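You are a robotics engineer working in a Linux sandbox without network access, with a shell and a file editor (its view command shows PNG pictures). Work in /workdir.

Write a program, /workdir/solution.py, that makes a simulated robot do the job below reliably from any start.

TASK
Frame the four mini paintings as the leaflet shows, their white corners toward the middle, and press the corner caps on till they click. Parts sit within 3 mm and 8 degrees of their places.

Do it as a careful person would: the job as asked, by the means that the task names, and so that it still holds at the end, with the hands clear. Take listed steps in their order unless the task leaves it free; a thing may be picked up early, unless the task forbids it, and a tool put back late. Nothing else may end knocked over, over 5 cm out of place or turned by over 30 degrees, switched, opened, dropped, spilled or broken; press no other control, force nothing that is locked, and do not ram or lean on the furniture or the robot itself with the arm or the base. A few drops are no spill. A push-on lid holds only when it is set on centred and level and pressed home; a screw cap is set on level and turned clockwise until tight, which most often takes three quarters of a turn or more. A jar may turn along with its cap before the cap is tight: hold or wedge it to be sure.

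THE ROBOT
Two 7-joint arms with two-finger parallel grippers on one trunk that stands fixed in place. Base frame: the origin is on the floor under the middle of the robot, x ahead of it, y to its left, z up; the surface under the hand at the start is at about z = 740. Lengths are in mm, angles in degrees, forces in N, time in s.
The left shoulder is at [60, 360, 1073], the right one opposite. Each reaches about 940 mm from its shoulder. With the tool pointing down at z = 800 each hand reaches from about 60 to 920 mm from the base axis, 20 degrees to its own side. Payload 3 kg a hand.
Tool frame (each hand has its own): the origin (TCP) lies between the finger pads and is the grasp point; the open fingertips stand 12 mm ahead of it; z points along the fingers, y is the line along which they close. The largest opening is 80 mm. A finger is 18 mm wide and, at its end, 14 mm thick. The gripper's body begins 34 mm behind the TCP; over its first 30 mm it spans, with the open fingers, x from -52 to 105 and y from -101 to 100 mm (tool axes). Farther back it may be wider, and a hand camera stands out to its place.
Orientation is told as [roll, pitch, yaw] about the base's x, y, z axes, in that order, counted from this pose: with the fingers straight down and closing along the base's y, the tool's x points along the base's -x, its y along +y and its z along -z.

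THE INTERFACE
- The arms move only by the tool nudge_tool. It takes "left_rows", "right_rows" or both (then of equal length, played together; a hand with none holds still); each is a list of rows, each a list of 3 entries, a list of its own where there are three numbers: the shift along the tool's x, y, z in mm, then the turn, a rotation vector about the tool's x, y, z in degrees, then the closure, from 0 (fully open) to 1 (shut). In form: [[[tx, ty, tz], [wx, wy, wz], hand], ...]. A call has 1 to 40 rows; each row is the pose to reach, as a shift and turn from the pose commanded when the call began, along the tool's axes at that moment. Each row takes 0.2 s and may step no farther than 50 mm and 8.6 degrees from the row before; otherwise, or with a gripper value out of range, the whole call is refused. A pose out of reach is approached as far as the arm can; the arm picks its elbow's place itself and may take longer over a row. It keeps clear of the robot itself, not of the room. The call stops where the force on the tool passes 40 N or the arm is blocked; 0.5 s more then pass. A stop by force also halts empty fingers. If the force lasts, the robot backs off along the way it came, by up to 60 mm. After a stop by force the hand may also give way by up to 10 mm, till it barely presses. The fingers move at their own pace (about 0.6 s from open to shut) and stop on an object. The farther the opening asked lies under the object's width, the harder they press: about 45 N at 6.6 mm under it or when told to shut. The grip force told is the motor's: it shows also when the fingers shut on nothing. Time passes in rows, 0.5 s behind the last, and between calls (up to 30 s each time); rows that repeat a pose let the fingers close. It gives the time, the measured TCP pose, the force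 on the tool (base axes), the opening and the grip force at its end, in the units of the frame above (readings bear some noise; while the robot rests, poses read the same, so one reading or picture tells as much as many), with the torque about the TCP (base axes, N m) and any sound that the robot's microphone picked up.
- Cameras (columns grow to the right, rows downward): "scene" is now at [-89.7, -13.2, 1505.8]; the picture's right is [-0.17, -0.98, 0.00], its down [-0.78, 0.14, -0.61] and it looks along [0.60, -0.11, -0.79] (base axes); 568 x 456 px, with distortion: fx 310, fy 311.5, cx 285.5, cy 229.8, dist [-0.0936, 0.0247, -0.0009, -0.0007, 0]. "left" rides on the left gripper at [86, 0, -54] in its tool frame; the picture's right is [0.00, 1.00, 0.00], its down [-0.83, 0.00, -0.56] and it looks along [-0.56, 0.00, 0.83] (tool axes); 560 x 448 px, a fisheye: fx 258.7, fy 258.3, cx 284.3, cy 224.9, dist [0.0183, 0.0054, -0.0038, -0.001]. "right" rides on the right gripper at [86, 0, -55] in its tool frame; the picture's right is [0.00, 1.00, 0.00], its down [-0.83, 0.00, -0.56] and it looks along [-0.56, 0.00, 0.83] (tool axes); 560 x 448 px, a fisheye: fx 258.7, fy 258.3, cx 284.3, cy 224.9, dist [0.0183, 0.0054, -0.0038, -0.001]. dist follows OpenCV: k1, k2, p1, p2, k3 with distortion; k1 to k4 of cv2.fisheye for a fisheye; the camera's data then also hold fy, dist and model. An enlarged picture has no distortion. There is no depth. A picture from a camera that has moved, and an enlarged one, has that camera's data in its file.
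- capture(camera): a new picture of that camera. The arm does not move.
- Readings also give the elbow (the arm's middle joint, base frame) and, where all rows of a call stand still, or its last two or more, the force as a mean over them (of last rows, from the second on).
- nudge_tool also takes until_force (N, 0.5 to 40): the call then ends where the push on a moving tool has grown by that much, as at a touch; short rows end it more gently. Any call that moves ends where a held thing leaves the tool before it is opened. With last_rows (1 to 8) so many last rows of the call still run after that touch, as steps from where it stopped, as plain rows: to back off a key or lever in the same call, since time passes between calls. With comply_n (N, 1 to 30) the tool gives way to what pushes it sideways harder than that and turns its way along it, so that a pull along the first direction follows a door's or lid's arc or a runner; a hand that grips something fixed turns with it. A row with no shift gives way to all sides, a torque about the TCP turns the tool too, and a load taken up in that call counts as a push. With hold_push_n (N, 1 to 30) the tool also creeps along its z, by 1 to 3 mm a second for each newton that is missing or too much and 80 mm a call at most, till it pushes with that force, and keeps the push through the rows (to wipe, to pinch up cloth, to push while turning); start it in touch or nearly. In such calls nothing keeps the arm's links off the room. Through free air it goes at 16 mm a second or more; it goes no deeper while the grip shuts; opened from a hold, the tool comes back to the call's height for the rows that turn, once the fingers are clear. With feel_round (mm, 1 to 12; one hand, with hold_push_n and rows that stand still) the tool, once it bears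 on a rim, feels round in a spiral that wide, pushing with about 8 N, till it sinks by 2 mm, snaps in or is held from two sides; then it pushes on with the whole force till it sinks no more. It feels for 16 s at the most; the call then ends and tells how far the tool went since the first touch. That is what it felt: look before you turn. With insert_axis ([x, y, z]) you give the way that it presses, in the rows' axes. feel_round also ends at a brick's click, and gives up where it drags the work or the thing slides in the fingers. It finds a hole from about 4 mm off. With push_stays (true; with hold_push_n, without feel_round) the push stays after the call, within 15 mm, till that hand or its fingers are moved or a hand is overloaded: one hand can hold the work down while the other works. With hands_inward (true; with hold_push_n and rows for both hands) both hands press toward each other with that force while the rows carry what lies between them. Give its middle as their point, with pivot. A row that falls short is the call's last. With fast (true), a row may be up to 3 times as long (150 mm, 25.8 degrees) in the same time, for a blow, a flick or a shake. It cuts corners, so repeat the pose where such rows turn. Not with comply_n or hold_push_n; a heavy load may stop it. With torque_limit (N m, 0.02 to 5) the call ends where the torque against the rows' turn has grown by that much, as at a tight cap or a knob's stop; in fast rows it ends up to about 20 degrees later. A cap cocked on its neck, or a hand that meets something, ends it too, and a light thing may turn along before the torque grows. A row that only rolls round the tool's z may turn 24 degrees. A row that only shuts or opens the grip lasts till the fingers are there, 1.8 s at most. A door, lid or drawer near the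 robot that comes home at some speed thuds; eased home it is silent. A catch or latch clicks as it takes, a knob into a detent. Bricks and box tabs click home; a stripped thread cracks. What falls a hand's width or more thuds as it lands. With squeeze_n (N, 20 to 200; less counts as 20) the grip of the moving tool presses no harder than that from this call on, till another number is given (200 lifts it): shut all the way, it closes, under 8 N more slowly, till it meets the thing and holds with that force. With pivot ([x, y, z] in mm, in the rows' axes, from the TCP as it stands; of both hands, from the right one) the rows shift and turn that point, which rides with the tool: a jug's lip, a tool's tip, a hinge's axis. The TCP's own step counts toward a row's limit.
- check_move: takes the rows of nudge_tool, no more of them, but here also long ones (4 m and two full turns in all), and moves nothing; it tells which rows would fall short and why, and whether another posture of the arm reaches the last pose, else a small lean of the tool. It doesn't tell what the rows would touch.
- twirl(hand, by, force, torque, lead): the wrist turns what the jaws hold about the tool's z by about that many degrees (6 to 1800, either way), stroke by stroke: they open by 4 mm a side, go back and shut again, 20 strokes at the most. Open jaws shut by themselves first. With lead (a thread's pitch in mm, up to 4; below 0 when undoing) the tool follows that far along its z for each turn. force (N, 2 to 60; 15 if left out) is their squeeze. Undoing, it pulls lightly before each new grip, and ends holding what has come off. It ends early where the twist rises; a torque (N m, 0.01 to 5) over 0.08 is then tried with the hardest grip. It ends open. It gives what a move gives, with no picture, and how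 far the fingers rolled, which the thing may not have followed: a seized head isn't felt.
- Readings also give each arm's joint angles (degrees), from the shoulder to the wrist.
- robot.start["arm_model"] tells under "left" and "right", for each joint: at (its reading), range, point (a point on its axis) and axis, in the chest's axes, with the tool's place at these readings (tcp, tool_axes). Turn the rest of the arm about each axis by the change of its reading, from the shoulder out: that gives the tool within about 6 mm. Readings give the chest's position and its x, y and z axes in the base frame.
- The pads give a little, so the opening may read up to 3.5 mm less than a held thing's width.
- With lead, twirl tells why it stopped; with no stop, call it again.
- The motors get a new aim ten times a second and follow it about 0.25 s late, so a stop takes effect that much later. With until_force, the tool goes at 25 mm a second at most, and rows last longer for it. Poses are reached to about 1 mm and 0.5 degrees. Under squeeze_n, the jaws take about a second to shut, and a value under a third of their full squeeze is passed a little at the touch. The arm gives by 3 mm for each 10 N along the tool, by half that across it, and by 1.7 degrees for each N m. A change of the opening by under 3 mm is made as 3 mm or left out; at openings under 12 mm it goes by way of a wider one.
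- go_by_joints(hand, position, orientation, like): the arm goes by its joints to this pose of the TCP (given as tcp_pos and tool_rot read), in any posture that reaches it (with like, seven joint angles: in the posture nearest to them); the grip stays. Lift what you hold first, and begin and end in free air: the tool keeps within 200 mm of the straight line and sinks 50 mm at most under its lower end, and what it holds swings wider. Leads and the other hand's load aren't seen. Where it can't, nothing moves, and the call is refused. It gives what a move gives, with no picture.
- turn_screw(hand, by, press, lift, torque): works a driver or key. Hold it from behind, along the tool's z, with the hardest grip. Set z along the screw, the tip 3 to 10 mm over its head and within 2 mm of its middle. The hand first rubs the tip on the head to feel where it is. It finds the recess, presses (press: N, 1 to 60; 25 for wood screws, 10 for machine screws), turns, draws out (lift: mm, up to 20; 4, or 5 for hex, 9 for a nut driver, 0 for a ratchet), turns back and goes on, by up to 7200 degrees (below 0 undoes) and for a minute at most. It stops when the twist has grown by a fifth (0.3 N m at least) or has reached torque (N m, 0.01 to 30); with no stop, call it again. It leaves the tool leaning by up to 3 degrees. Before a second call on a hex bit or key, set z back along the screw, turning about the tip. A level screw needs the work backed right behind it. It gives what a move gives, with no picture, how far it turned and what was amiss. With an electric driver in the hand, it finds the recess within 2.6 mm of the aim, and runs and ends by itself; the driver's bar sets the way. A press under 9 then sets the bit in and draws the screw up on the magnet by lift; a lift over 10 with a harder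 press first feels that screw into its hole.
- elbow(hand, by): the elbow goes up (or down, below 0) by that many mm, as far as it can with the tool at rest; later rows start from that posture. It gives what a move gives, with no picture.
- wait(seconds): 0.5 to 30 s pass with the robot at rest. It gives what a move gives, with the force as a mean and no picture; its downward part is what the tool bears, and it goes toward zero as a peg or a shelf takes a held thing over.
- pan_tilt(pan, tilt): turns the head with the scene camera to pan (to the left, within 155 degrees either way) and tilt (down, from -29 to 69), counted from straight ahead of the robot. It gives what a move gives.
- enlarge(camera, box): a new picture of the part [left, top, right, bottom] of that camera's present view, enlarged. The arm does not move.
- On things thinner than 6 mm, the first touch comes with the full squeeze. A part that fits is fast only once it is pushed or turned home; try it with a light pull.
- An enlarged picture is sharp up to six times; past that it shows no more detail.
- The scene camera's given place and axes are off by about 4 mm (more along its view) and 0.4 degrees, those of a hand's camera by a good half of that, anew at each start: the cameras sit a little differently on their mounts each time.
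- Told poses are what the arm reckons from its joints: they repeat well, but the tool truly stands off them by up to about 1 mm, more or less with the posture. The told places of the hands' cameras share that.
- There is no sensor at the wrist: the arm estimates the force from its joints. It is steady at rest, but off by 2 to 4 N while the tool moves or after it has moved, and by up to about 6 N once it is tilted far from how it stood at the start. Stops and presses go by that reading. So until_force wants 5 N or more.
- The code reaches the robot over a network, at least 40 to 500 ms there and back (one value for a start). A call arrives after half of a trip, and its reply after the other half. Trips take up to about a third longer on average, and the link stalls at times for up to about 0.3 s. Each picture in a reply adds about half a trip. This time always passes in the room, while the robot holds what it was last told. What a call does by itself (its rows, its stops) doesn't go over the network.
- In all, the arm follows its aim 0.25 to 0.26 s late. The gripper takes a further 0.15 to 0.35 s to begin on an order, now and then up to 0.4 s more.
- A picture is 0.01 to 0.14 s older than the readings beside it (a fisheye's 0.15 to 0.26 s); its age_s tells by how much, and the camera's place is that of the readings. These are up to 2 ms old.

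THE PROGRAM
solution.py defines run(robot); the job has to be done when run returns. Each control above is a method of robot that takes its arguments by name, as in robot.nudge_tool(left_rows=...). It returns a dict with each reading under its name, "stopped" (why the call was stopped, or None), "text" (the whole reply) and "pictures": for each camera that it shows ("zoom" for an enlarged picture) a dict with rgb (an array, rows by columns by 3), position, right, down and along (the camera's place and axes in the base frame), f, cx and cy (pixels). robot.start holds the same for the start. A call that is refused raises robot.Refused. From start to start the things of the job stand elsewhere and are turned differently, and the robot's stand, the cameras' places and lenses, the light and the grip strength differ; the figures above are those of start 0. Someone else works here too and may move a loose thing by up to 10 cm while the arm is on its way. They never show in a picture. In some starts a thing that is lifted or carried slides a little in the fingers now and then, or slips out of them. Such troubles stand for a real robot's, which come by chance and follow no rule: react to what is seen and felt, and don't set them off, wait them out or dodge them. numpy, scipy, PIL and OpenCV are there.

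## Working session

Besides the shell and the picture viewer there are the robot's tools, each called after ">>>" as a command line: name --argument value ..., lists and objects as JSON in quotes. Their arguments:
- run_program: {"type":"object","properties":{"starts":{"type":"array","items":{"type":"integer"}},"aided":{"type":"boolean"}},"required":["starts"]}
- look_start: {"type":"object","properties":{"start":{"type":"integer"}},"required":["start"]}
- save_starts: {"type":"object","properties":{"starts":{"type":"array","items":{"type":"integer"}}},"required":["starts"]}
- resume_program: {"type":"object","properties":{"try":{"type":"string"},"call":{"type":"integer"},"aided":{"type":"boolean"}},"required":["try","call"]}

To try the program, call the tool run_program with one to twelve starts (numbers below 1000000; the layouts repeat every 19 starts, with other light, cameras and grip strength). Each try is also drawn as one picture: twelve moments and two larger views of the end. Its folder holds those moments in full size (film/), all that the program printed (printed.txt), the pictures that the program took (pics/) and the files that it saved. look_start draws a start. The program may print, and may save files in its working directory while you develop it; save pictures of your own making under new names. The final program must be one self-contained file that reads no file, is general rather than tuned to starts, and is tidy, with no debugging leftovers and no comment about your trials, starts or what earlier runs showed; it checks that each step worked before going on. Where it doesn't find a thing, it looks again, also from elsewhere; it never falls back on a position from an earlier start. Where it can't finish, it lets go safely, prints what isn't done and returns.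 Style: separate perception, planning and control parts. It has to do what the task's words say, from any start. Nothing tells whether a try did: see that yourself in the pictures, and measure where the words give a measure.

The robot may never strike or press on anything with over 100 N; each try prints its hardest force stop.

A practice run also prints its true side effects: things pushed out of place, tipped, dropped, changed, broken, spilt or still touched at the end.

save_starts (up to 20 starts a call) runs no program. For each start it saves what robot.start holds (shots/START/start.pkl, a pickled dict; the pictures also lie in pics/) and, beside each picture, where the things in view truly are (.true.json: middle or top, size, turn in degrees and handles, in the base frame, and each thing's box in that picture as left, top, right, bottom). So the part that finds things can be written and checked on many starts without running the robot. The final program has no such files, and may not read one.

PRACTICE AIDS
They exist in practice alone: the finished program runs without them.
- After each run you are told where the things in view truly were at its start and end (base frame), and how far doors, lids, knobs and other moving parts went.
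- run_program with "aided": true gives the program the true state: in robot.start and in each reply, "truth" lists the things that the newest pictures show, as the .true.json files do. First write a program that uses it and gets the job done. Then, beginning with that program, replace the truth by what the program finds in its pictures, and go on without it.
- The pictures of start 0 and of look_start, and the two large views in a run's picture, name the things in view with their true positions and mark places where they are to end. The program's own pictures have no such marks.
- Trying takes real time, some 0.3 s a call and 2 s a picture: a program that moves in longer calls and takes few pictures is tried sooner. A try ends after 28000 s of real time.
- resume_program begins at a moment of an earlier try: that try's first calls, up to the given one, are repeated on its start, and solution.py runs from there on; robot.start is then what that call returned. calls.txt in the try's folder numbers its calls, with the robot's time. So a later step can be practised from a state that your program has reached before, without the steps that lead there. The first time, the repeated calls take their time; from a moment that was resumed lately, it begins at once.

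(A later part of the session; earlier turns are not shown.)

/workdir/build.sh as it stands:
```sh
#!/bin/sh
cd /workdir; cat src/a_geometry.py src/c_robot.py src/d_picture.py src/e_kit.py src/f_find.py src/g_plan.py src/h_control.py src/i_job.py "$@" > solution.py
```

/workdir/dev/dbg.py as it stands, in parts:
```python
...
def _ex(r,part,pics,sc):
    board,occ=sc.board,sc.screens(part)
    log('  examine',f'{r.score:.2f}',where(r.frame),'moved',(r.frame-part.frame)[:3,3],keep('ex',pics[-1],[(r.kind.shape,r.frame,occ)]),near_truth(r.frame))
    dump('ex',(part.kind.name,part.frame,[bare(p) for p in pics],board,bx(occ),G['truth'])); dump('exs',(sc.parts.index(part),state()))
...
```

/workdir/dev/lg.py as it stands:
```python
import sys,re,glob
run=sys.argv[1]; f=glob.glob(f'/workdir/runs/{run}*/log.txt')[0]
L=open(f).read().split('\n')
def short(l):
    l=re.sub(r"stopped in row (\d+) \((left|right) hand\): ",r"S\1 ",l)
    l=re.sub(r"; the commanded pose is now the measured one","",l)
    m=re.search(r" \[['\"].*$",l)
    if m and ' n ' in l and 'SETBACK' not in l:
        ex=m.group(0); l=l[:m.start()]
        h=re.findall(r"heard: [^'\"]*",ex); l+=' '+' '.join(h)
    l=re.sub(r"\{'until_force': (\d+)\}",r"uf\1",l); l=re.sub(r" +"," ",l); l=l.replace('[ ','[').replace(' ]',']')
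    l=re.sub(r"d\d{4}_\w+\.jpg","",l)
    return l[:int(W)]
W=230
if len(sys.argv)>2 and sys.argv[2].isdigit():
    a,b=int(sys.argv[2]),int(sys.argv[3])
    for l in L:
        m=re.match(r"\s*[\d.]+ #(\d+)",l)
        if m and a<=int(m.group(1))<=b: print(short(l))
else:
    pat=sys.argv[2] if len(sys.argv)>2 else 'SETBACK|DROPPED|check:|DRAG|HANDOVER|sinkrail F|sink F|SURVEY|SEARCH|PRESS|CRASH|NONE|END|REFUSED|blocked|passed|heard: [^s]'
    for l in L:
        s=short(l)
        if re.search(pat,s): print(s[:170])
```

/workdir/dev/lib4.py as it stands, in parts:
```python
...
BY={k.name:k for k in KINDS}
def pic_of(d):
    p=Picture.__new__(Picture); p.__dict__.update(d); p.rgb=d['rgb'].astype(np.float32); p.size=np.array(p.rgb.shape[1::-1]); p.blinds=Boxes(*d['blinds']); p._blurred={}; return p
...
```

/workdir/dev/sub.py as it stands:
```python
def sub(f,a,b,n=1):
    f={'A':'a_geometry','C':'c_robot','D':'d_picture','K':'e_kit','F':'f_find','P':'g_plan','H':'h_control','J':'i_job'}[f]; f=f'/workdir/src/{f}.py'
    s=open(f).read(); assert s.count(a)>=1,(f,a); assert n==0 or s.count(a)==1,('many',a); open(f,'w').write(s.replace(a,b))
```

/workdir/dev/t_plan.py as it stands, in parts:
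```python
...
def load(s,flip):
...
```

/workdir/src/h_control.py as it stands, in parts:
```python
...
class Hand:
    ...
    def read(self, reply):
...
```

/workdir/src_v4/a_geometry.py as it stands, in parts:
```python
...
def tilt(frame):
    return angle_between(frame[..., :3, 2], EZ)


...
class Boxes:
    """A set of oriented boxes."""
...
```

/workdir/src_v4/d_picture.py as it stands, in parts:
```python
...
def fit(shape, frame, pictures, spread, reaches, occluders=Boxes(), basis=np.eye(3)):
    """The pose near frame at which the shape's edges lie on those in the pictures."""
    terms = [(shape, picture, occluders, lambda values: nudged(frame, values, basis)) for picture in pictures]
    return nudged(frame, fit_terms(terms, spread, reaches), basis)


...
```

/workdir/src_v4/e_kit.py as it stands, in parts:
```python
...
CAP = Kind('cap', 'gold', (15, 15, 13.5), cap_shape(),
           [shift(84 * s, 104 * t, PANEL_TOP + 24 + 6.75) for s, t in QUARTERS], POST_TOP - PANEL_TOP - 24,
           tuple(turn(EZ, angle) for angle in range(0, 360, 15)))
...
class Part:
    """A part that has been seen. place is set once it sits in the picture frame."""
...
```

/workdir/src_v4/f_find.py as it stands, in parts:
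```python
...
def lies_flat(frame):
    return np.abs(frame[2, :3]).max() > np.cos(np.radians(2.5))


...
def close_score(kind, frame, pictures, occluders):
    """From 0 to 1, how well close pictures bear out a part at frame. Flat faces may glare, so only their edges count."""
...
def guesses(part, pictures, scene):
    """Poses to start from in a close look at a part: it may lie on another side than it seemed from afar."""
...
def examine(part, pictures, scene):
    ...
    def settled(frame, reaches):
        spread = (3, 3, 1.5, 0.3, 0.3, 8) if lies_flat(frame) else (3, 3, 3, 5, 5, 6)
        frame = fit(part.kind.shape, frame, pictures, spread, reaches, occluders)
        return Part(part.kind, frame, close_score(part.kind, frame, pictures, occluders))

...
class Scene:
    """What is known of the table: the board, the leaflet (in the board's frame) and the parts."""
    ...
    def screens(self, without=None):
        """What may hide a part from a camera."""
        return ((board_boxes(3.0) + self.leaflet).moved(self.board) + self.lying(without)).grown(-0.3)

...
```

View /workdir/v/a.png

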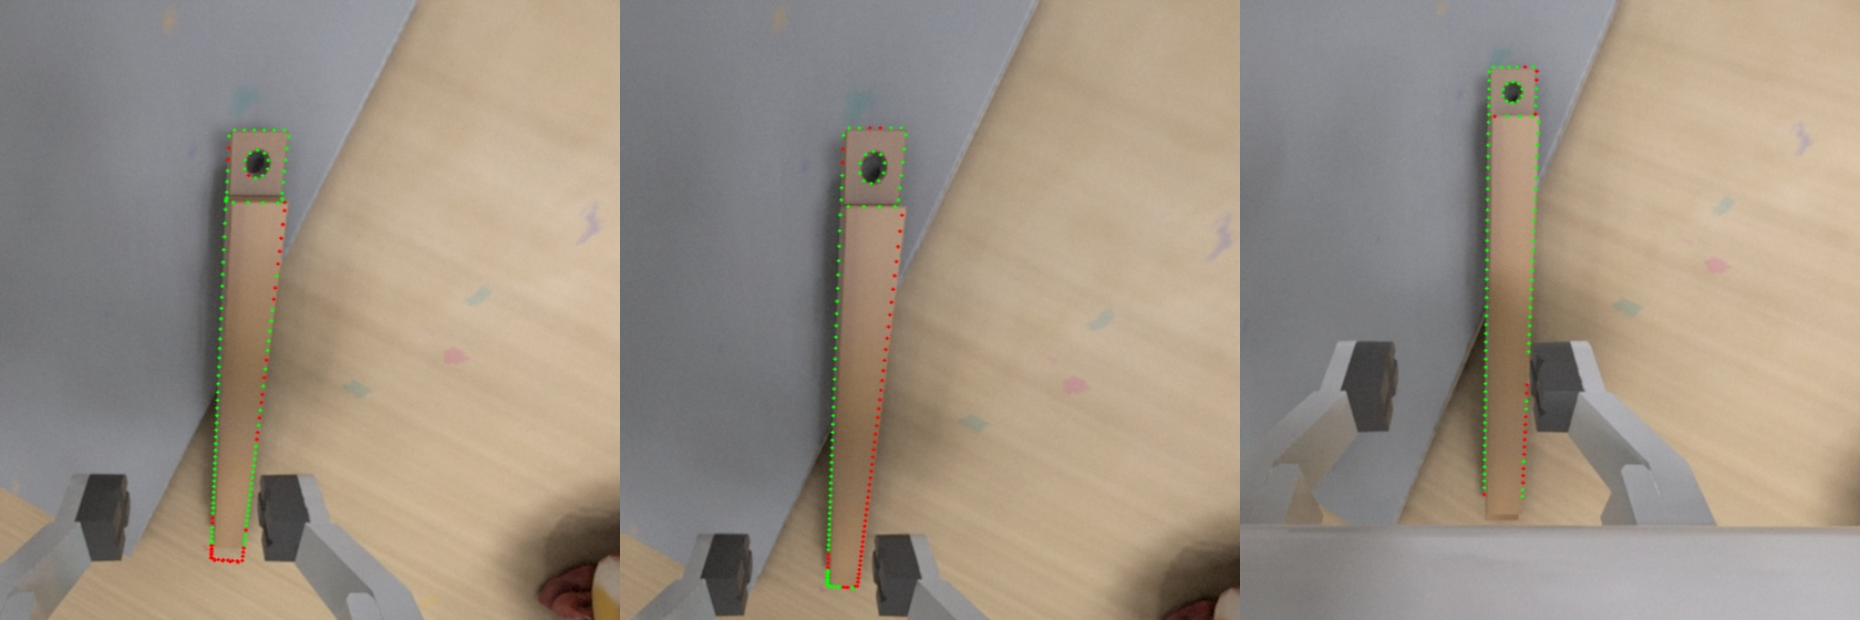

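```bash
cd /workdir && cat > /tmp/t5.py <<'E'
exec(open('/workdir/dev/lib4.py').read())
import collections
np.set_printoptions(precision=1,suppress=True,linewidth=200)
def ex(part,pictures,scene,S):
    occluders = scene.screens(part)
    def settled(frame, reaches):
        frame = fit(part.kind.shape, frame, pictures, S, reaches, occluders)
        return Part(part.kind, frame, close_score(part.kind, frame, pictures, occluders))
    found = sorted((settled(frame, (4, 2, 1)) for frame in guesses(part, pictures, scene)), key=lambda guess: -guess.score)
    best = max((settled(guess.frame, (1.5, 0.8, 0.5)) for guess in found[:3]), key=lambda guess: guess.score)
    best.score = close_score(part.kind, best.frame, pictures[-1:], occluders)
    return best
for f in sorted(glob.glob(f'/workdir/runs/01*/p*_ex.pkl')):
    try: name,fr,pics,board,occ,truth=pickle.load(open(f,'rb'))
    except Exception: continue
    k=BY[name]
    if lies_flat(fr) or k is CAP: continue
    pics=[pic_of(p) for p in pics]
    sc=Scene(board); sc.screens=lambda p,occ=occ:Boxes(*occ)
    T=[t for t in truth if NAMES.get(t['name']) is k]
    if not T: continue
    t=min(T,key=lambda t:np.linalg.norm(fr[:3,3]-t['centre']))
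    out=f"{f[14:31]} {name:13s} n{len(pics)} t{t['tilt']} start {fr[:3,3]-t['centre']} t{tilt(fr):.0f}"
    for S in ((3,3,3,5,5,6),(3,3,1.2,2,2,6)):
        r=ex(Part(k,fr),pics,sc,S); out+=f" | {r.score:.2f} {r.frame[:3,3]-t['centre']} t{tilt(r.frame):.0f}"
    print(out)
E
OMP_NUM_THREADS=1 python3 /tmp/t5.py; grep -n "^def fit" -A32 src/d_picture.py
```

```text
014_start46/p0487 long rail     n1 t11 start [-1.7 -0.  -0.1] t11 | 0.82 [-0.3 -0.  -2.6] t12 | 0.83 [-0.2 -0.1 -1.3] t11
014_start46/p0490 long rail     n2 t11 start [-0.3 -0.  -2.6] t12 | 0.80 [-0.2 -0.  -2. ] t11 | 0.80 [-0.3 -0.  -2.3] t11
014_start52/p0218 teal painting n1 t22 start [ 0.5 -1.1 -1.5] t24 | 0.82 [ 1.  -1.6 -2.5] t23 | 0.83 [ 0.9 -1.6 -2.4] t23
014_start52/p0221 teal painting n2 t22 start [ 1.  -1.6 -2.5] t23 | 0.82 [ 0.9 -1.5 -2.3] t22 | 0.82 [ 0.9 -1.5 -2.3] t22
014_start53/p0301 long rail     n1 t18 start [ 0.  -1.4  1.2] t18 | 0.72 [-0.4 -0.4 -1.7] t20 | 0.75 [ 0.4 -0.3  0.1] t19
014_start53/p0304 long rail     n2 t18 start [-0.4 -0.4 -1.7] t20 | 0.86 [ 0.4 -0.7 -0.5] t20 | 0.86 [ 0.4 -0.7 -0.5] t20
015_start38/p0234 teal painting n1 t59 start [13.3 -0.6 -2.2] t138 | 0.17 [11.  -0.1 -0.5] t153 | 0.18 [10.4 -0.6 -2.4] t153
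015_start38/p0248 teal painting n1 t59 start [-0.1  3.2 -0.2] t60 | 0.91 [-0.7  0.7 -0.6] t59 | 0.91 [-0.7  0.7 -0.6] t59
015_start38/p0251 teal painting n2 t59 start [-0.7  0.7 -0.6] t59 | 0.89 [-1.5  1.1 -1.4] t58 | 0.89 [-1.5  1.1 -1.4] t58
015_start38/p0293 blue painting n1 t24 start [1.1 1.3 0.3] t23 | 0.87 [1.  0.3 0.3] t22 | 0.87 [1.  0.3 0.3] t22
015_start38/p0296 blue painting n2 t24 start [1.  0.3 0.3] t22 | 0.57 [ 0.7 -0.2  1. ] t21 | 0.58 [ 0.7 -0.2  1. ] t21
015_start38/p0366 long rail     n1 t107 start [-0.4  0.9  0.2] t107 | 0.77 [ 0.   0.2 -0.6] t107 | 0.76 [-0.1  0.3 -0.3] t107
015_start38/p0369 long rail     n2 t107 start [ 0.   0.2 -0.6] t107 | 0.80 [ 0.3  0.3 -1.1] t107 | 0.80 [ 0.3  0.4 -1.1] t107
015_start38/p0419 long rail     n1 t83 start [ 1.6  0.9 -0.6] t84 | 0.76 [1.1 0.3 0.1] t83 | 0.75 [1.1 0.3 0.1] t84
015_start38/p0422 long rail     n2 t83 start [1.1 0.3 0.1] t83 | 0.51 [1.1 0.5 0.1] t83 | 0.51 [1.1 0.5 0.1] t83
015_start38/p0436 long rail     n1 t83 start [ 1.5  0.4 -0.2] t84 | 0.80 [1.  0.3 0.4] t83 | 0.80 [1.1 0.3 0.3] t84
015_start38/p0439 long rail     n2 t83 start [1.  0.3 0.4] t83 | 0.76 [1.  0.2 0.2] t83 | 0.76 [1.  0.2 0.2] t83
015_start39/p0218 pink painting n1 t11 start [-0.7  1.3 -1.1] t9 | 0.87 [-0.3  0.4  0.2] t10 | 0.87 [-0.3  0.4  0.2] t10
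015_start39/p0221 pink painting n2 t11 start [-0.3  0.4  0.2] t10 | 0.71 [-0.   0.5  0.5] t10 | 0.71 [-0.   0.5  0.5] t10
015_start39/p0312 long rail     n1 t14 start [-1.7  0.  -0.1] t14 | 0.81 [-1.4  0.9 -2.1] t15 | 0.81 [-0.9  0.7 -0.8] t14
015_start39/p0315 long rail     n2 t14 start [-1.4  0.9 -2.1] t15 | 0.80 [-0.7  0.5 -1.7] t14 | 0.79 [-0.7  0.5 -1.8] t14
015_start40/p0127 spacer        n1 t33 start [-0.1  0.   0.2] t31 | 0.78 [-0.2  1.1 -2. ] t33 | 0.78 [-0.2  1.  -2. ] t33
015_start40/p0130 spacer        n2 t33 start [-0.2  1.1 -2. ] t33 | 0.79 [-0.3  0.9 -1.6] t33 | 0.79 [-0.3  0.9 -1.6] t33
015_start40/p0142 spacer        n1 t90 start [8.5 2.1 5.1] t33 | 0.16 [ 3.  -0.2  4.7] t38 | 0.16 [ 1.8 -0.6  5. ] t34
015_start40/p0394 short rail    n1 t21 start [-1.4 -1.1 -0.2] t21 | 0.85 [-0.1 -0.2 -1.8] t21 | 0.85 [-0.1 -0.2 -1.4] t21
015_start40/p0397 short rail    n2 t21 start [-0.1 -0.2 -1.8] t21 | 0.82 [ 0.1 -0.2 -1.2] t20 | 0.82 [ 0.1 -0.2 -1.3] t20
015_start42/p0114 spacer        n1 t83 start [-0.4 -0.   1.1] t83 | 0.85 [ 1.7 -1.2 -0.9] t84 | 0.85 [ 1.7 -1.2 -0.8] t84
015_start42/p0117 spacer        n2 t83 start [ 1.7 -1.2 -0.9] t84 | 0.76 [ 1.2 -1.1  0. ] t83 | 0.76 [ 1.2 -1.1  0. ] t83
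015_start42/p0213 spacer        n1 t13 start [ 1.2 -0.6 -0.6] t13 | 0.91 [ 1.1 -0.3 -0.8] t13 | 0.91 [ 1.1 -0.3 -0.8] t13
015_start42/p0216 spacer        n2 t13 start [ 1.1 -0.3 -0.8] t13 | 0.59 [ 0.9 -0.3 -0.1] t13 | 0.59 [ 0.9 -0.3 -0.1] t13
015_start42/p0254 gold painting n1 t10 start [ 1.4  0.8 -1.7] t10 | 0.87 [ 1.5  1.3 -2.4] t9 | 0.87 [ 1.5  1.2 -2.3] t9
015_start42/p0257 gold painting n2 t10 start [ 1.5  1.3 -2.4] t9 | 0.79 [ 0.7  0.6 -0.3] t10 | 0.79 [ 0.7  0.6 -0.3] t10
015_start42/p0275 gold painting n1 t23 start [-0.2 -0.1 -0.4] t23 | 0.88 [ 0.6 -1.3 -0.6] t23 | 0.88 [ 0.6 -1.3 -0.7] t23
015_start42/p0278 gold painting n2 t23 start [ 0.6 -1.3 -0.6] t23 | 0.64 [ 1.  -1.3 -0.9] t24 | 0.48 [ 0.8 -1.4 -0.8] t24
015_start42/p0370 teal painting n1 t6 start [-0.4  1.5 -2.6] t6 | 0.76 [ 0.9 -0.1 -0.8] t6 | 0.76 [ 1. -0. -1.] t6
015_start42/p0373 teal painting n2 t6 start [ 0.9 -0.1 -0.8] t6 | 0.77 [ 0.9 -0.2 -0.8] t6 | 0.77 [ 0.9 -0.2 -0.8] t6
016_start43/p0234 teal painting n1 t18 start [-1.8  0.  -1.7] t20 | 0.83 [ 1.3 -0.2 -1.5] t18 | 0.83 [ 1.3 -0.2 -1.5] t18
016_start43/p0237 teal painting n2 t18 start [ 1.3 -0.2 -1.5] t18 | 0.78 [ 1.2 -0.2 -1.4] t18 | 0.78 [ 1.2 -0.2 -1.3] t19
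016_start43/p0308 long rail     n1 t17 start [-0.3 -1.2  0.3] t17 | 0.28 [0.3 0.6 5.9] t12 | 0.27 [ 0.4 -0.9  1. ] t15
016_start43/p0324 long rail     n1 t17 start [ 0.3 -1.  -0. ] t17 | 0.33 [ 0.4 -0.9  0.8] t14 | 0.34 [ 0.5 -1.1  0.7] t15
016_start43/p0340 long rail     n1 t17 start [ 0.3 -1.2  0.1] t17 | 0.69 [0.8 0.5 4.7] t14 | 0.67 [-0.  -1.3  0.2] t18
016_start43/p0343 long rail     n2 t17 start [0.8 0.5 4.7] t14 | 0.75 [0.3 0.1 3.2] t16 | 0.73 [0.3 0.4 3.9] t15
016_start44/p0392 short rail    n1 t14 start [ 0.  -1.3 -1.6] t14 | 0.83 [-0.2 -1.  -0.4] t14 | 0.83 [-0.1 -1.  -0.6] t14
016_start44/p0395 short rail    n2 t14 start [-0.2 -1.  -0.4] t14 | 0.85 [-0.  -0.7 -0.3] t15 | 0.85 [-0.1 -0.8 -0.4] t14
231:def fit_terms(terms, spread, reaches):
232-    """Least squares for parameters that are zero give or take spread.
233-
234-    Each term is (shape, picture, occluders, place), where place(parameters) is the shape's pose.
235-    """
236-    spread = np.asarray(spread, float)
237-    values = np.zeros(len(spread))
238-    probes = np.diag(np.full(len(spread), 0.02))
239-    for reach in reaches:
240-        matches = [Match(shape, place(values), picture, occluders, reach) for shape, picture, occluders, place in terms]
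241-
242-        def misses(at):
243-            return np.concatenate([match.misses(term[3](at)) for match, term in zip(matches, terms)])
244-
245-        noise = np.concatenate([0.15 + 0.5 / match.scale for match in matches])
246-        trust = np.concatenate([match.strength * match.weights for match in matches]) / noise ** 2
247-        origin, base = values, misses(values)
248-        slopes = np.column_stack([(misses(values + probe) - base) / 0.02 for probe in probes])
249-        for softness in (1.0, 0.6, 0.4, 0.3):
250-            residual = base + slopes @ (values - origin)
251-            weight = 0.25 * trust / (1 + (residual / np.maximum(softness * reach, noise)) ** 2) ** 2
252-            normal = slopes.T @ (slopes * weight[:, None]) + np.diag(spread ** -2)
253-            values = values - np.linalg.solve(normal, slopes.T @ (weight * residual) + values / spread ** 2)
254-    return values
255-
256-
257-def nudged(frame, values, basis=np.eye(3)):
258-    """The pose shifted and turned about its own origin by six values along the axes of basis."""
259-    return pose(rot(basis @ values[3:6]) @ frame[:3, :3], frame[:3, 3] + basis @ values[:3])
260-
261-
262:def fit(shape, frame, pictures, spread, reaches, occluders=Boxes(), basis=np.eye(3)):
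263-    """The pose near frame at which the shape's edges lie on those in the pictures."""
264-    terms = [(shape, picture, occluders, lambda values: nudged(frame, values, basis)) for picture in pictures]
265-    return nudged(frame, fit_terms(terms, spread, reaches), basis)
266-
267-
268-def support(shape, frame, pictures, occluders=Boxes()):
269-    """The share of the shape's visible edges that the pictures bear out, and how much of them is visible."""
270-    matches = [Match(shape, frame, picture, occluders, 1.0) for picture in pictures]
271-    amount = sum(match.weights.sum() for match in matches)
272-    return sum(match.weights @ match.agreement(frame) for match in matches) / (amount + 3), amount
```

```bash
cd /workdir && ./build.sh dev/dbg.py && python3 -c "import solution" && rm -f log.txt
```

```text
(no output)
```

```bash
cd /workdir && python3 - <<'E'
exec(open('/workdir/dev/sub.py').read())
sub('F','if lies_flat(frame) else (3, 3, 3, 5, 5, 6)','if lies_flat(frame) else (3, 3, 1.2, 2, 2, 6)')
E
./build.sh dev/dbg.py
```

```text
(no output)
```

>>> run_program --starts '[47,49,50,43]' --aided true

```text
start 47: the program ran to its end; ended at 631 s after 511 calls; force stops 0; side effects: none; picture: runs/020_start47/film.png
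truly, at the start (base frame, mm): spacer block middle [293.0, -27.0, 768.0], turned 15.0 degrees; teal mini painting middle [465.0, -120.0, 766.0], turned 90.0 degrees; spacer block middle [382.0, -313.0, 757.0], turned -11.0 degrees; pink mini painting middle [557.0, 275.0, 766.0], turned -134.0 degrees; spacer block middle [267.0, 303.0, 765.0], turned -50.0 degrees; blue mini painting middle [550.0, -120.0, 766.0], turned -90.0 degrees; spacer block middle [294.0, -205.0, 768.0], turned -167.0 degrees; gold mini painting middle [445.0, 245.0, 766.0], turned -93.0 degrees; long rail middle [435.0, 340.0, 770.0], turned 0.0 degrees; short rail middle [435.0, -200.0, 770.0], turned 0.0 degrees; long rail middle [435.0, 395.0, 770.0], turned 0.0 degrees; short rail middle [435.0, -255.0, 770.0], turned 0.0 degrees; corner cap middle [607.0, 125.0, 747.0], turned -100.0 degrees; corner cap middle [311.0, 188.0, 765.0], turned -83.0 degrees; corner cap middle [332.0, 45.0, 765.0], turned 139.0 degrees; corner cap middle [330.0, 280.0, 765.0], turned 4.0 degrees
truly, at the end (base frame, mm): teal mini painting middle [485.0, 115.0, 783.0], turned -90.0 degrees; pink mini painting middle [484.0, 26.0, 783.0], turned -90.0 degrees; blue mini painting middle [416.0, 28.0, 783.0], turned -88.0 degrees; gold mini painting middle [417.0, 115.0, 783.0], turned -89.0 degrees; long rail middle [367.0, 70.0, 779.0], turned -90.0 degrees; short rail middle [451.0, -34.0, 779.0], turned 0.0 degrees; long rail middle [535.0, 71.0, 779.0], turned -90.0 degrees; short rail middle [451.0, 176.0, 779.0], turned 0.0 degrees; corner cap middle [367.0, -33.0, 798.0], turned 5.0 degrees; corner cap middle [367.0, 175.0, 798.0], turned -113.0 degrees; corner cap middle [535.0, -33.0, 798.0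], turned 155.0 degrees; corner cap middle [535.0, 175.0, 798.0], turned -41.0 degrees; folded teal painting shirt middle [680.0, 716.0, 771.0], turned -89.0 degrees; folded teal painting shirt middle [690.0, 720.0, 750.0], turned -91.0 degrees; red long-sleeved shirt middle [411.0, 724.0, 765.0], its own corners (two of the hem, then the upper outer ends) [[463.0, 640.0, 743.0], [418.0, 845.0, 742.0], [393.0, 769.0, 743.0], [434.0, 694.0, 748.0]], the middle of its top edge [333.0, 741.0, 747.0], 16% lying open
placed 16 setbacks 1 clock 631.0

start 49: the program ran to its end; ended at 676 s after 459 calls; force stops 0; side effects: none; picture: runs/020_start49/film.png
truly, at the start (base frame, mm): spacer block middle [408.0, 438.0, 765.0], turned 134.0 degrees; teal mini painting middle [515.0, -120.0, 766.0], turned 90.0 degrees; spacer block middle [438.0, -120.0, 768.0], turned -94.0 degrees; pink mini painting middle [616.0, 245.0, 766.0], turned 108.0 degrees; spacer block middle [309.0, 173.0, 759.0], turned 84.0 degrees; blue mini painting middle [600.0, -120.0, 766.0], turned -90.0 degrees; spacer block middle [355.0, -201.0, 768.0], turned -101.0 degrees; gold mini painting middle [515.0, 260.0, 766.0], turned -90.0 degrees; long rail middle [485.0, 340.0, 770.0], turned 0.0 degrees; short rail middle [485.0, -200.0, 770.0], turned 0.0 degrees; long rail middle [560.0, 394.0, 770.0], turned 171.0 degrees; short rail middle [476.0, -310.0, 764.0], turned -153.0 degrees; corner cap middle [348.0, 370.0, 765.0], turned -89.0 degrees; corner cap middle [335.0, 73.0, 765.0], turned -66.0 degrees; corner cap middle [383.0, 113.0, 765.0], turned 52.0 degrees; corner cap middle [587.0, -64.0, 765.0], turned 92.0 degrees
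truly, at the end (base frame, mm): teal mini painting middle [535.0, 113.0, 783.0], turned -88.0 degrees; pink mini painting middle [535.0, 27.0, 783.0], turned -91.0 degrees; blue mini painting middle [466.0, 26.0, 783.0], turned -90.0 degrees; gold mini painting middle [467.0, 115.0, 783.0], turned -88.0 degrees; long rail middle [417.0, 70.0, 779.0], turned -90.0 degrees; short rail middle [501.0, -34.0, 779.0], turned 0.0 degrees; long rail middle [585.0, 71.0, 779.0], turned 90.0 degrees; short rail middle [501.0, 175.0, 779.0], turned 0.0 degrees; corner cap middle [584.0, 174.0, 798.0], turned -117.0 degrees; corner cap middle [416.0, -34.0, 798.0], turned -51.0 degrees; corner cap middle [416.0, 174.0, 798.0], turned 52.0 degrees; corner cap middle [584.0, -34.0, 798.0], turned 92.0 degrees; folded teal painting shirt middle [730.0, 715.0, 771.0], turned -89.0 degrees; red long-sleeved shirt middle [462.0, 724.0, 765.0], its own corners (two of the hem, then the upper outer ends) [[514.0, 640.0, 743.0], [469.0, 845.0, 742.0], [444.0, 769.0, 743.0], [484.0, 694.0, 748.0]], the middle of its top edge [383.0, 740.0, 747.0], 16% lying open; folded teal painting shirt middle [740.0, 719.0, 750.0], turned -91.0 degrees
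placed 16 setbacks 0 clock 676.0

start 50: the program ran to its end; ended at 829 s after 503 calls; force stops 0; side effects: none; picture: runs/020_start50/film.png
truly, at the start (base frame, mm): spacer block middle [388.0, 160.0, 768.0], turned -87.0 degrees; teal mini painting middle [465.0, -220.0, 766.0], turned 90.0 degrees; spacer block middle [388.0, -220.0, 768.0], turned -94.0 degrees; pink mini painting middle [550.0, 160.0, 766.0], turned 90.0 degrees; spacer block middle [266.0, 112.0, 764.0], turned -2.0 degrees; blue mini painting middle [550.0, -220.0, 766.0], turned -90.0 degrees; spacer block middle [320.0, -220.0, 768.0], turned -85.0 degrees; gold mini painting middle [465.0, 160.0, 766.0], turned -90.0 degrees; long rail middle [435.0, 240.0, 770.0], turned 0.0 degrees; short rail middle [435.0, -300.0, 770.0], turned 0.0 degrees; long rail middle [368.0, 285.0, 770.0], turned -175.0 degrees; short rail middle [435.0, -355.0, 770.0], turned 0.0 degrees; corner cap middle [284.0, 53.0, 765.0], turned -150.0 degrees; corner cap middle [268.0, 153.0, 747.0], turned -89.0 degrees; corner cap middle [325.0, 59.0, 765.0], turned 44.0 degrees; corner cap middle [316.0, -155.0, 765.0], turned 136.0 degrees
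truly, at the end (base frame, mm): teal mini painting middle [484.0, 15.0, 783.0], turned -90.0 degrees; pink mini painting middle [484.0, -74.0, 783.0], turned -91.0 degrees; blue mini painting middle [416.0, -74.0, 783.0], turned -90.0 degrees; gold mini painting middle [417.0, 15.0, 783.0], turned -88.0 degrees; long rail middle [367.0, -30.0, 779.0], turned 90.0 degrees; short rail middle [451.0, -134.0, 779.0], turned 0.0 degrees; long rail middle [535.0, -30.0, 779.0], turned 90.0 degrees; short rail middle [451.0, 75.0, 779.0], turned 0.0 degrees; corner cap middle [535.0, 74.0, 798.0], turned -161.0 degrees; corner cap middle [535.0, -134.0, 798.0], turned 40.0 degrees; corner cap middle [367.0, 74.0, 798.0], turned 27.0 degrees; corner cap middle [367.0, -134.0, 798.0], turned 163.0 degrees; folded teal painting shirt middle [680.0, 616.0, 771.0], turned -89.0 degrees; folded teal painting shirt middle [690.0, 620.0, 750.0], turned -91.0 degrees; red long-sleeved shirt middle [412.0, 624.0, 765.0], its own corners (two of the hem, then the upper outer ends) [[463.0, 540.0, 743.0], [418.0, 745.0, 742.0], [393.0, 669.0, 743.0], [434.0, 594.0, 748.0]], the middle of its top edge [333.0, 641.0, 747.0], 16% lying open
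placed 16 setbacks 1 clock 828.4

start 43: the program ran to its end; ended at 4704 s after 2388 calls; force stops 1, the hardest at 49 N; side effects: none; picture: runs/020_start43/film.png
truly, at the start (base frame, mm): spacer block middle [550.0, 249.0, 768.0], turned 5.0 degrees; teal mini painting middle [526.0, -308.0, 761.0], turned 54.0 degrees; spacer block middle [449.0, -184.0, 768.0], turned 172.0 degrees; pink mini painting middle [711.0, 266.0, 766.0], turned -105.0 degrees; spacer block middle [427.0, 291.0, 768.0], turned 32.0 degrees; blue mini painting middle [719.0, -123.0, 766.0], turned 4.0 degrees; spacer block middle [717.0, -221.0, 768.0], turned -119.0 degrees; gold mini painting middle [615.0, 260.0, 766.0], turned -90.0 degrees; long rail middle [585.0, 340.0, 770.0], turned 0.0 degrees; short rail middle [585.0, -200.0, 770.0], turned 0.0 degrees; long rail middle [583.0, 443.0, 766.0], turned 21.0 degrees; short rail middle [682.0, -322.0, 749.0], turned -176.0 degrees; corner cap middle [475.0, 145.0, 765.0], turned 100.0 degrees; corner cap middle [741.0, 158.0, 765.0], turned 75.0 degrees; corner cap middle [416.0, -62.0, 747.0], turned -23.0 degrees; corner cap middle [441.0, -97.0, 765.0], turned 52.0 degrees
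truly, at the end (base frame, mm): teal mini painting middle [615.0, 112.0, 785.0], turned -90.0 degrees; pink mini painting middle [615.0, 24.0, 785.0], turned -92.0 degrees; blue mini painting middle [547.0, 24.0, 788.0], turned -90.0 degrees; spacer block middle [614.0, 24.0, 779.0], turned -91.0 degrees; gold mini painting middle [547.0, 113.0, 788.0], turned -90.0 degrees; long rail middle [496.0, 68.0, 787.0], turned -90.0 degrees; short rail middle [581.0, -36.0, 783.0], turned 0.0 degrees; long rail middle [665.0, 68.0, 779.0], turned -90.0 degrees; short rail middle [581.0, 173.0, 783.0], turned 0.0 degrees; corner cap middle [497.0, 172.0, 806.0], turned 110.0 degrees; corner cap middle [497.0, -36.0, 806.0], turned 65.0 degrees; corner cap middle [539.0, -125.0, 765.0], turned -53.0 degrees; corner cap middle [665.0, -36.0, 800.0], turned 48.0 degrees; red long-sleeved shirt middle [562.0, 724.0, 765.0], its own corners (two of the hem, then the upper outer ends) [[614.0, 640.0, 743.0], [569.0, 845.0, 742.0], [544.0, 769.0, 743.0], [584.0, 694.0, 748.0]], the middle of its top edge [483.0, 740.0, 747.0], 16% lying open; folded teal painting shirt middle [830.0, 715.0, 771.0], turned -89.0 degrees; folded teal painting shirt middle [840.0, 719.0, 750.0], turned -91.0 degrees
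Not finished: too many tries failed. Not fitted: 2 x cap.
placed 14 setbacks 56 clock 4704.2
```

```bash
cd /workdir; python3 dev/lg.py 020_start43 "SETBACK|PLACED|sinkrail|PRESS|seated|force on" | cut -c1-200 | head -70
```

```text
 137.1 #79 seated 0.94 [0.1 -0.2 0.6] [-0.3 0. -0.3]  | true spacer block d[-0.2 -0.6 -0.4] y90.0 t0
 137.1 #79 PLACED spacer [-34. -44. 19.] y-90 t0
 172.8 #103 seated 0.94 [0.2 0. 0.2] [-0.2 -0.1 0.3]  | true spacer block d[-0.2 -0.6 -0.5] y-90.0 t0
 172.8 #103 PLACED spacer [-34. 44. 19.] y-90 t0
 209.8 #128 seated 0.93 [0.6 -0.3 0.5] [0. -0.5 0.1]  | true spacer block d[0.9 0.1 -0.2] y-90.0 t0
 209.8 #128 PLACED spacer [34. -44. 19.] y-90 t0
 247.8 #153 seated 0.93 [-0.2 0.3 1.7] [-0.2 -0.3 0.1]  | true spacer block d[0.7 1.2 0.1] y90.0 t0
 247.8 #153 PLACED spacer [34. 44. 19.] y-90 t0
 286.6 #178 seated 0.88 [0.6 -0.4 0.7] [-0. -0.1 0.]  | true gold mini painting d[-0.1 -0.1 -0.2] y-90.0 t0
 286.6 #178 PLACED gold painting [-34. 44. 25.] y-90 t0
 319.9 #202 seated 0.86 [1.3 0.4 0.9] [-0. 0. -0.3]  | true pink mini painting d[-0.5 0.1 -0.3] y-90.0 t0
 319.9 #202 PLACED pink painting [34. -44. 25.] y-90 t0
 359.9 #227 seated 0.84 [-0.2 0.5 -0.5] [-0.8 -0.7 -0.5]  | true blue mini painting d[1.3 0.4 -1.2] y-90.0 t0
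 359.9 #227 PLACED blue painting [-34. -44. 25.] y-90 t0
 412.8 #252 seated 0.81 [-0. -2. 0.3] [-0.1 0.3 -0.3]  | true teal mini painting d[0.1 0.3 -0.3] y-90.0 t0
 412.8 #252 PLACED teal painting [34. 44. 25.] y-90 t0
 453.9 #277 sinkrail True [-2.1 -0.3 0.2]
 461.3 #283 seated 0.83 [-1.7 -0.4 0.8] [-0.4 -0.3 -0.1]  | true long rail d[-0.5 -0.2 -0.] y-90.0 t0
 461.3 #283 PLACED long rail [-84. 0. 21.] y-90 t0
 492.3 #298 SETBACK the part is not where it was ['assemble', 'advance', 'fetch', 'inspect']
 544.6 #326 sinkrail False [3.6 -0.3 8.2]
 567.2 #341 sinkrail False [2.3 0.1 4.6]
 585.4 #354 sinkrail True [1.2 -0.4 3.1]
 592.5 #360 seated 0.83 [-1. 0.4 1.5] [-0.2 -0.3 0.1]  | true long rail d[-0.6 -0. 0.4] y-90.0 t0
 592.5 #360 PLACED long rail [84. 0. 21.] y-90 t0
 635.0 #389 sinkrail False [0.8 -0.3 13.3]
 655.5 #404 sinkrail False [0.7 -0.6 13.1]
 676.5 #419 sinkrail False [0.6 -0.6 13.1]
 726.5 #454 sinkrail False [0.5 -1.1 11.6]
 747.2 #469 sinkrail False [0.4 -0.4 11.9]
 768.4 #484 sinkrail False [0.5 -0.8 12.1]
 818.5 #519 sinkrail False [0.8 -0.7 11.3]
 839.4 #534 sinkrail False [0.6 -0.1 11.5]
 860.6 #549 sinkrail False [0.4 -0.6 11.5]
 908.6 #582 sinkrail False [0.1 -0.5 8.2]
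 932.3 #599 sinkrail False [0.7 -0.2 12.]
 956.1 #616 sinkrail False [0.7 -0.6 10.]
 998.6 #645 sinkrail True [0.8 -0.3 0.1]
1006.2 #651 seated 0.86 [0.6 -0.3 0.7] [0.4 -0.4 -0.2]  | true short rail d[-1. -0.4 0.] y0.0 t0
1006.2 #651 PLACED short rail [0. -104. 21.] y-0 t0
1082.7 #691 sinkrail True [0.9 1. 1.]
1090.8 #697 seated 0.69 [0.3 1. 0.2] [-0.8 -0.5 -0.2]  | true short rail d[-0.6 -1. -0.2] y0.0 t0
1090.8 #697 PLACED short rail [0. 104. 21.] y-0 t0
1126.4 #720 seated 0.75 [-0. -0.1 1.6] [0.2 0.3 -0.]  | true corner cap d[0.1 0.1 -0.2] y62.0 t0
1126.4 #720 PLACED cap [-84. -104. 39.8] y-0 t0
1174.2 #747 seated 0.86 [-0.2 -0.6 1.2] [-0. -0.1 -0.]  | true corner cap d[0.7 -0.8 -0.8] y48.0 t0
1174.2 #747 PRESS HOME
1185.6 #754 seated 0.87 [-0.1 -0.5 1.5] [-0. -0. -0.]  | true corner cap d[0.8 0.3 -0.5] y48.0 t0
1185.6 #754 PLACED cap [84. -104. 39.8] y-0 t0
1223.8 #778 seated 0.63 [0.3 -0.6 6.6] [-0.3 1.6 -0.]  | true corner cap d[-2.8 0.3 4.5] y100.0 t0
1223.8 #778 PRESS HOME
1235.2 #785 seated 0.65 [0.3 -0.8 6.5] [-0.3 1. -0.]  | true corner cap d[-2.8 0.1 4.3] y100.0 t0
1235.2 #785 SETBACK the part does not sit on its place ['advance', 'deliver', 'fit_in', 'confirm']
1257.3 #799 SETBACK the part has slipped ['fetch', 'take', 'rise', 'go', 'check_load']
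1327.1 #838 l n 11 to [515.9 -126.5 792.5] err [0.5 289.4 37.9] 28.8 F [0.9, -1.0, 1.2] gap 6.4 q [23 16 0 140 -9 19 30] S3 the force on the tool passed its limit at 49 N
1327.1 #838 SETBACK the part has slipped ['set_down', 'travel', 'follow_route', 'go', 'check_load']
1358.2 #856 SETBACK no good hold ['do', 'assemble', 'advance', 'fetch']
1382.6 #869 SETBACK the part is not where it was ['assemble', 'advance', 'fetch', 'inspect']
1407.6 #885 SETBACK the part is not where it was ['assemble', 'advance', 'fetch', 'inspect']
1426.7 #895 SETBACK the part is not where it was ['advance', 'fetch', 'inspect', 'inspect']
1437.2 #902 SETBACK the part is not where it was ['assemble', 'advance', 'fetch', 'inspect']
1451.8 #912 SETBACK the part is not where it was ['advance', 'fetch', 'inspect', 'inspect']
1468.2 #922 SETBACK the part is not where it was ['advance', 'fetch', 'inspect', 'inspect']
1485.3 #931 SETBACK the part is not where it was ['assemble', 'advance', 'fetch', 'inspect']
1494.0 #938 SETBACK the part is not where it was ['assemble', 'advance', 'fetch', 'inspect']
1522.4 #957 SETBACK the part is not where it was ['advance', 'fetch', 'inspect', 'inspect']
1542.5 #967 SETBACK the part is not where it was ['advance', 'fetch', 'inspect', 'inspect']
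1549.8 #972 SETBACK no good hold ['do', 'assemble', 'advance', 'fetch']
1581.3 #990 SETBACK the part has slipped ['fit_in', 'travel', 'follow_route', 'go', 'check_load']
1600.9 #1004 SETBACK the part is not where it was ['advance', 'fetch', 'inspect', 'inspect']
```

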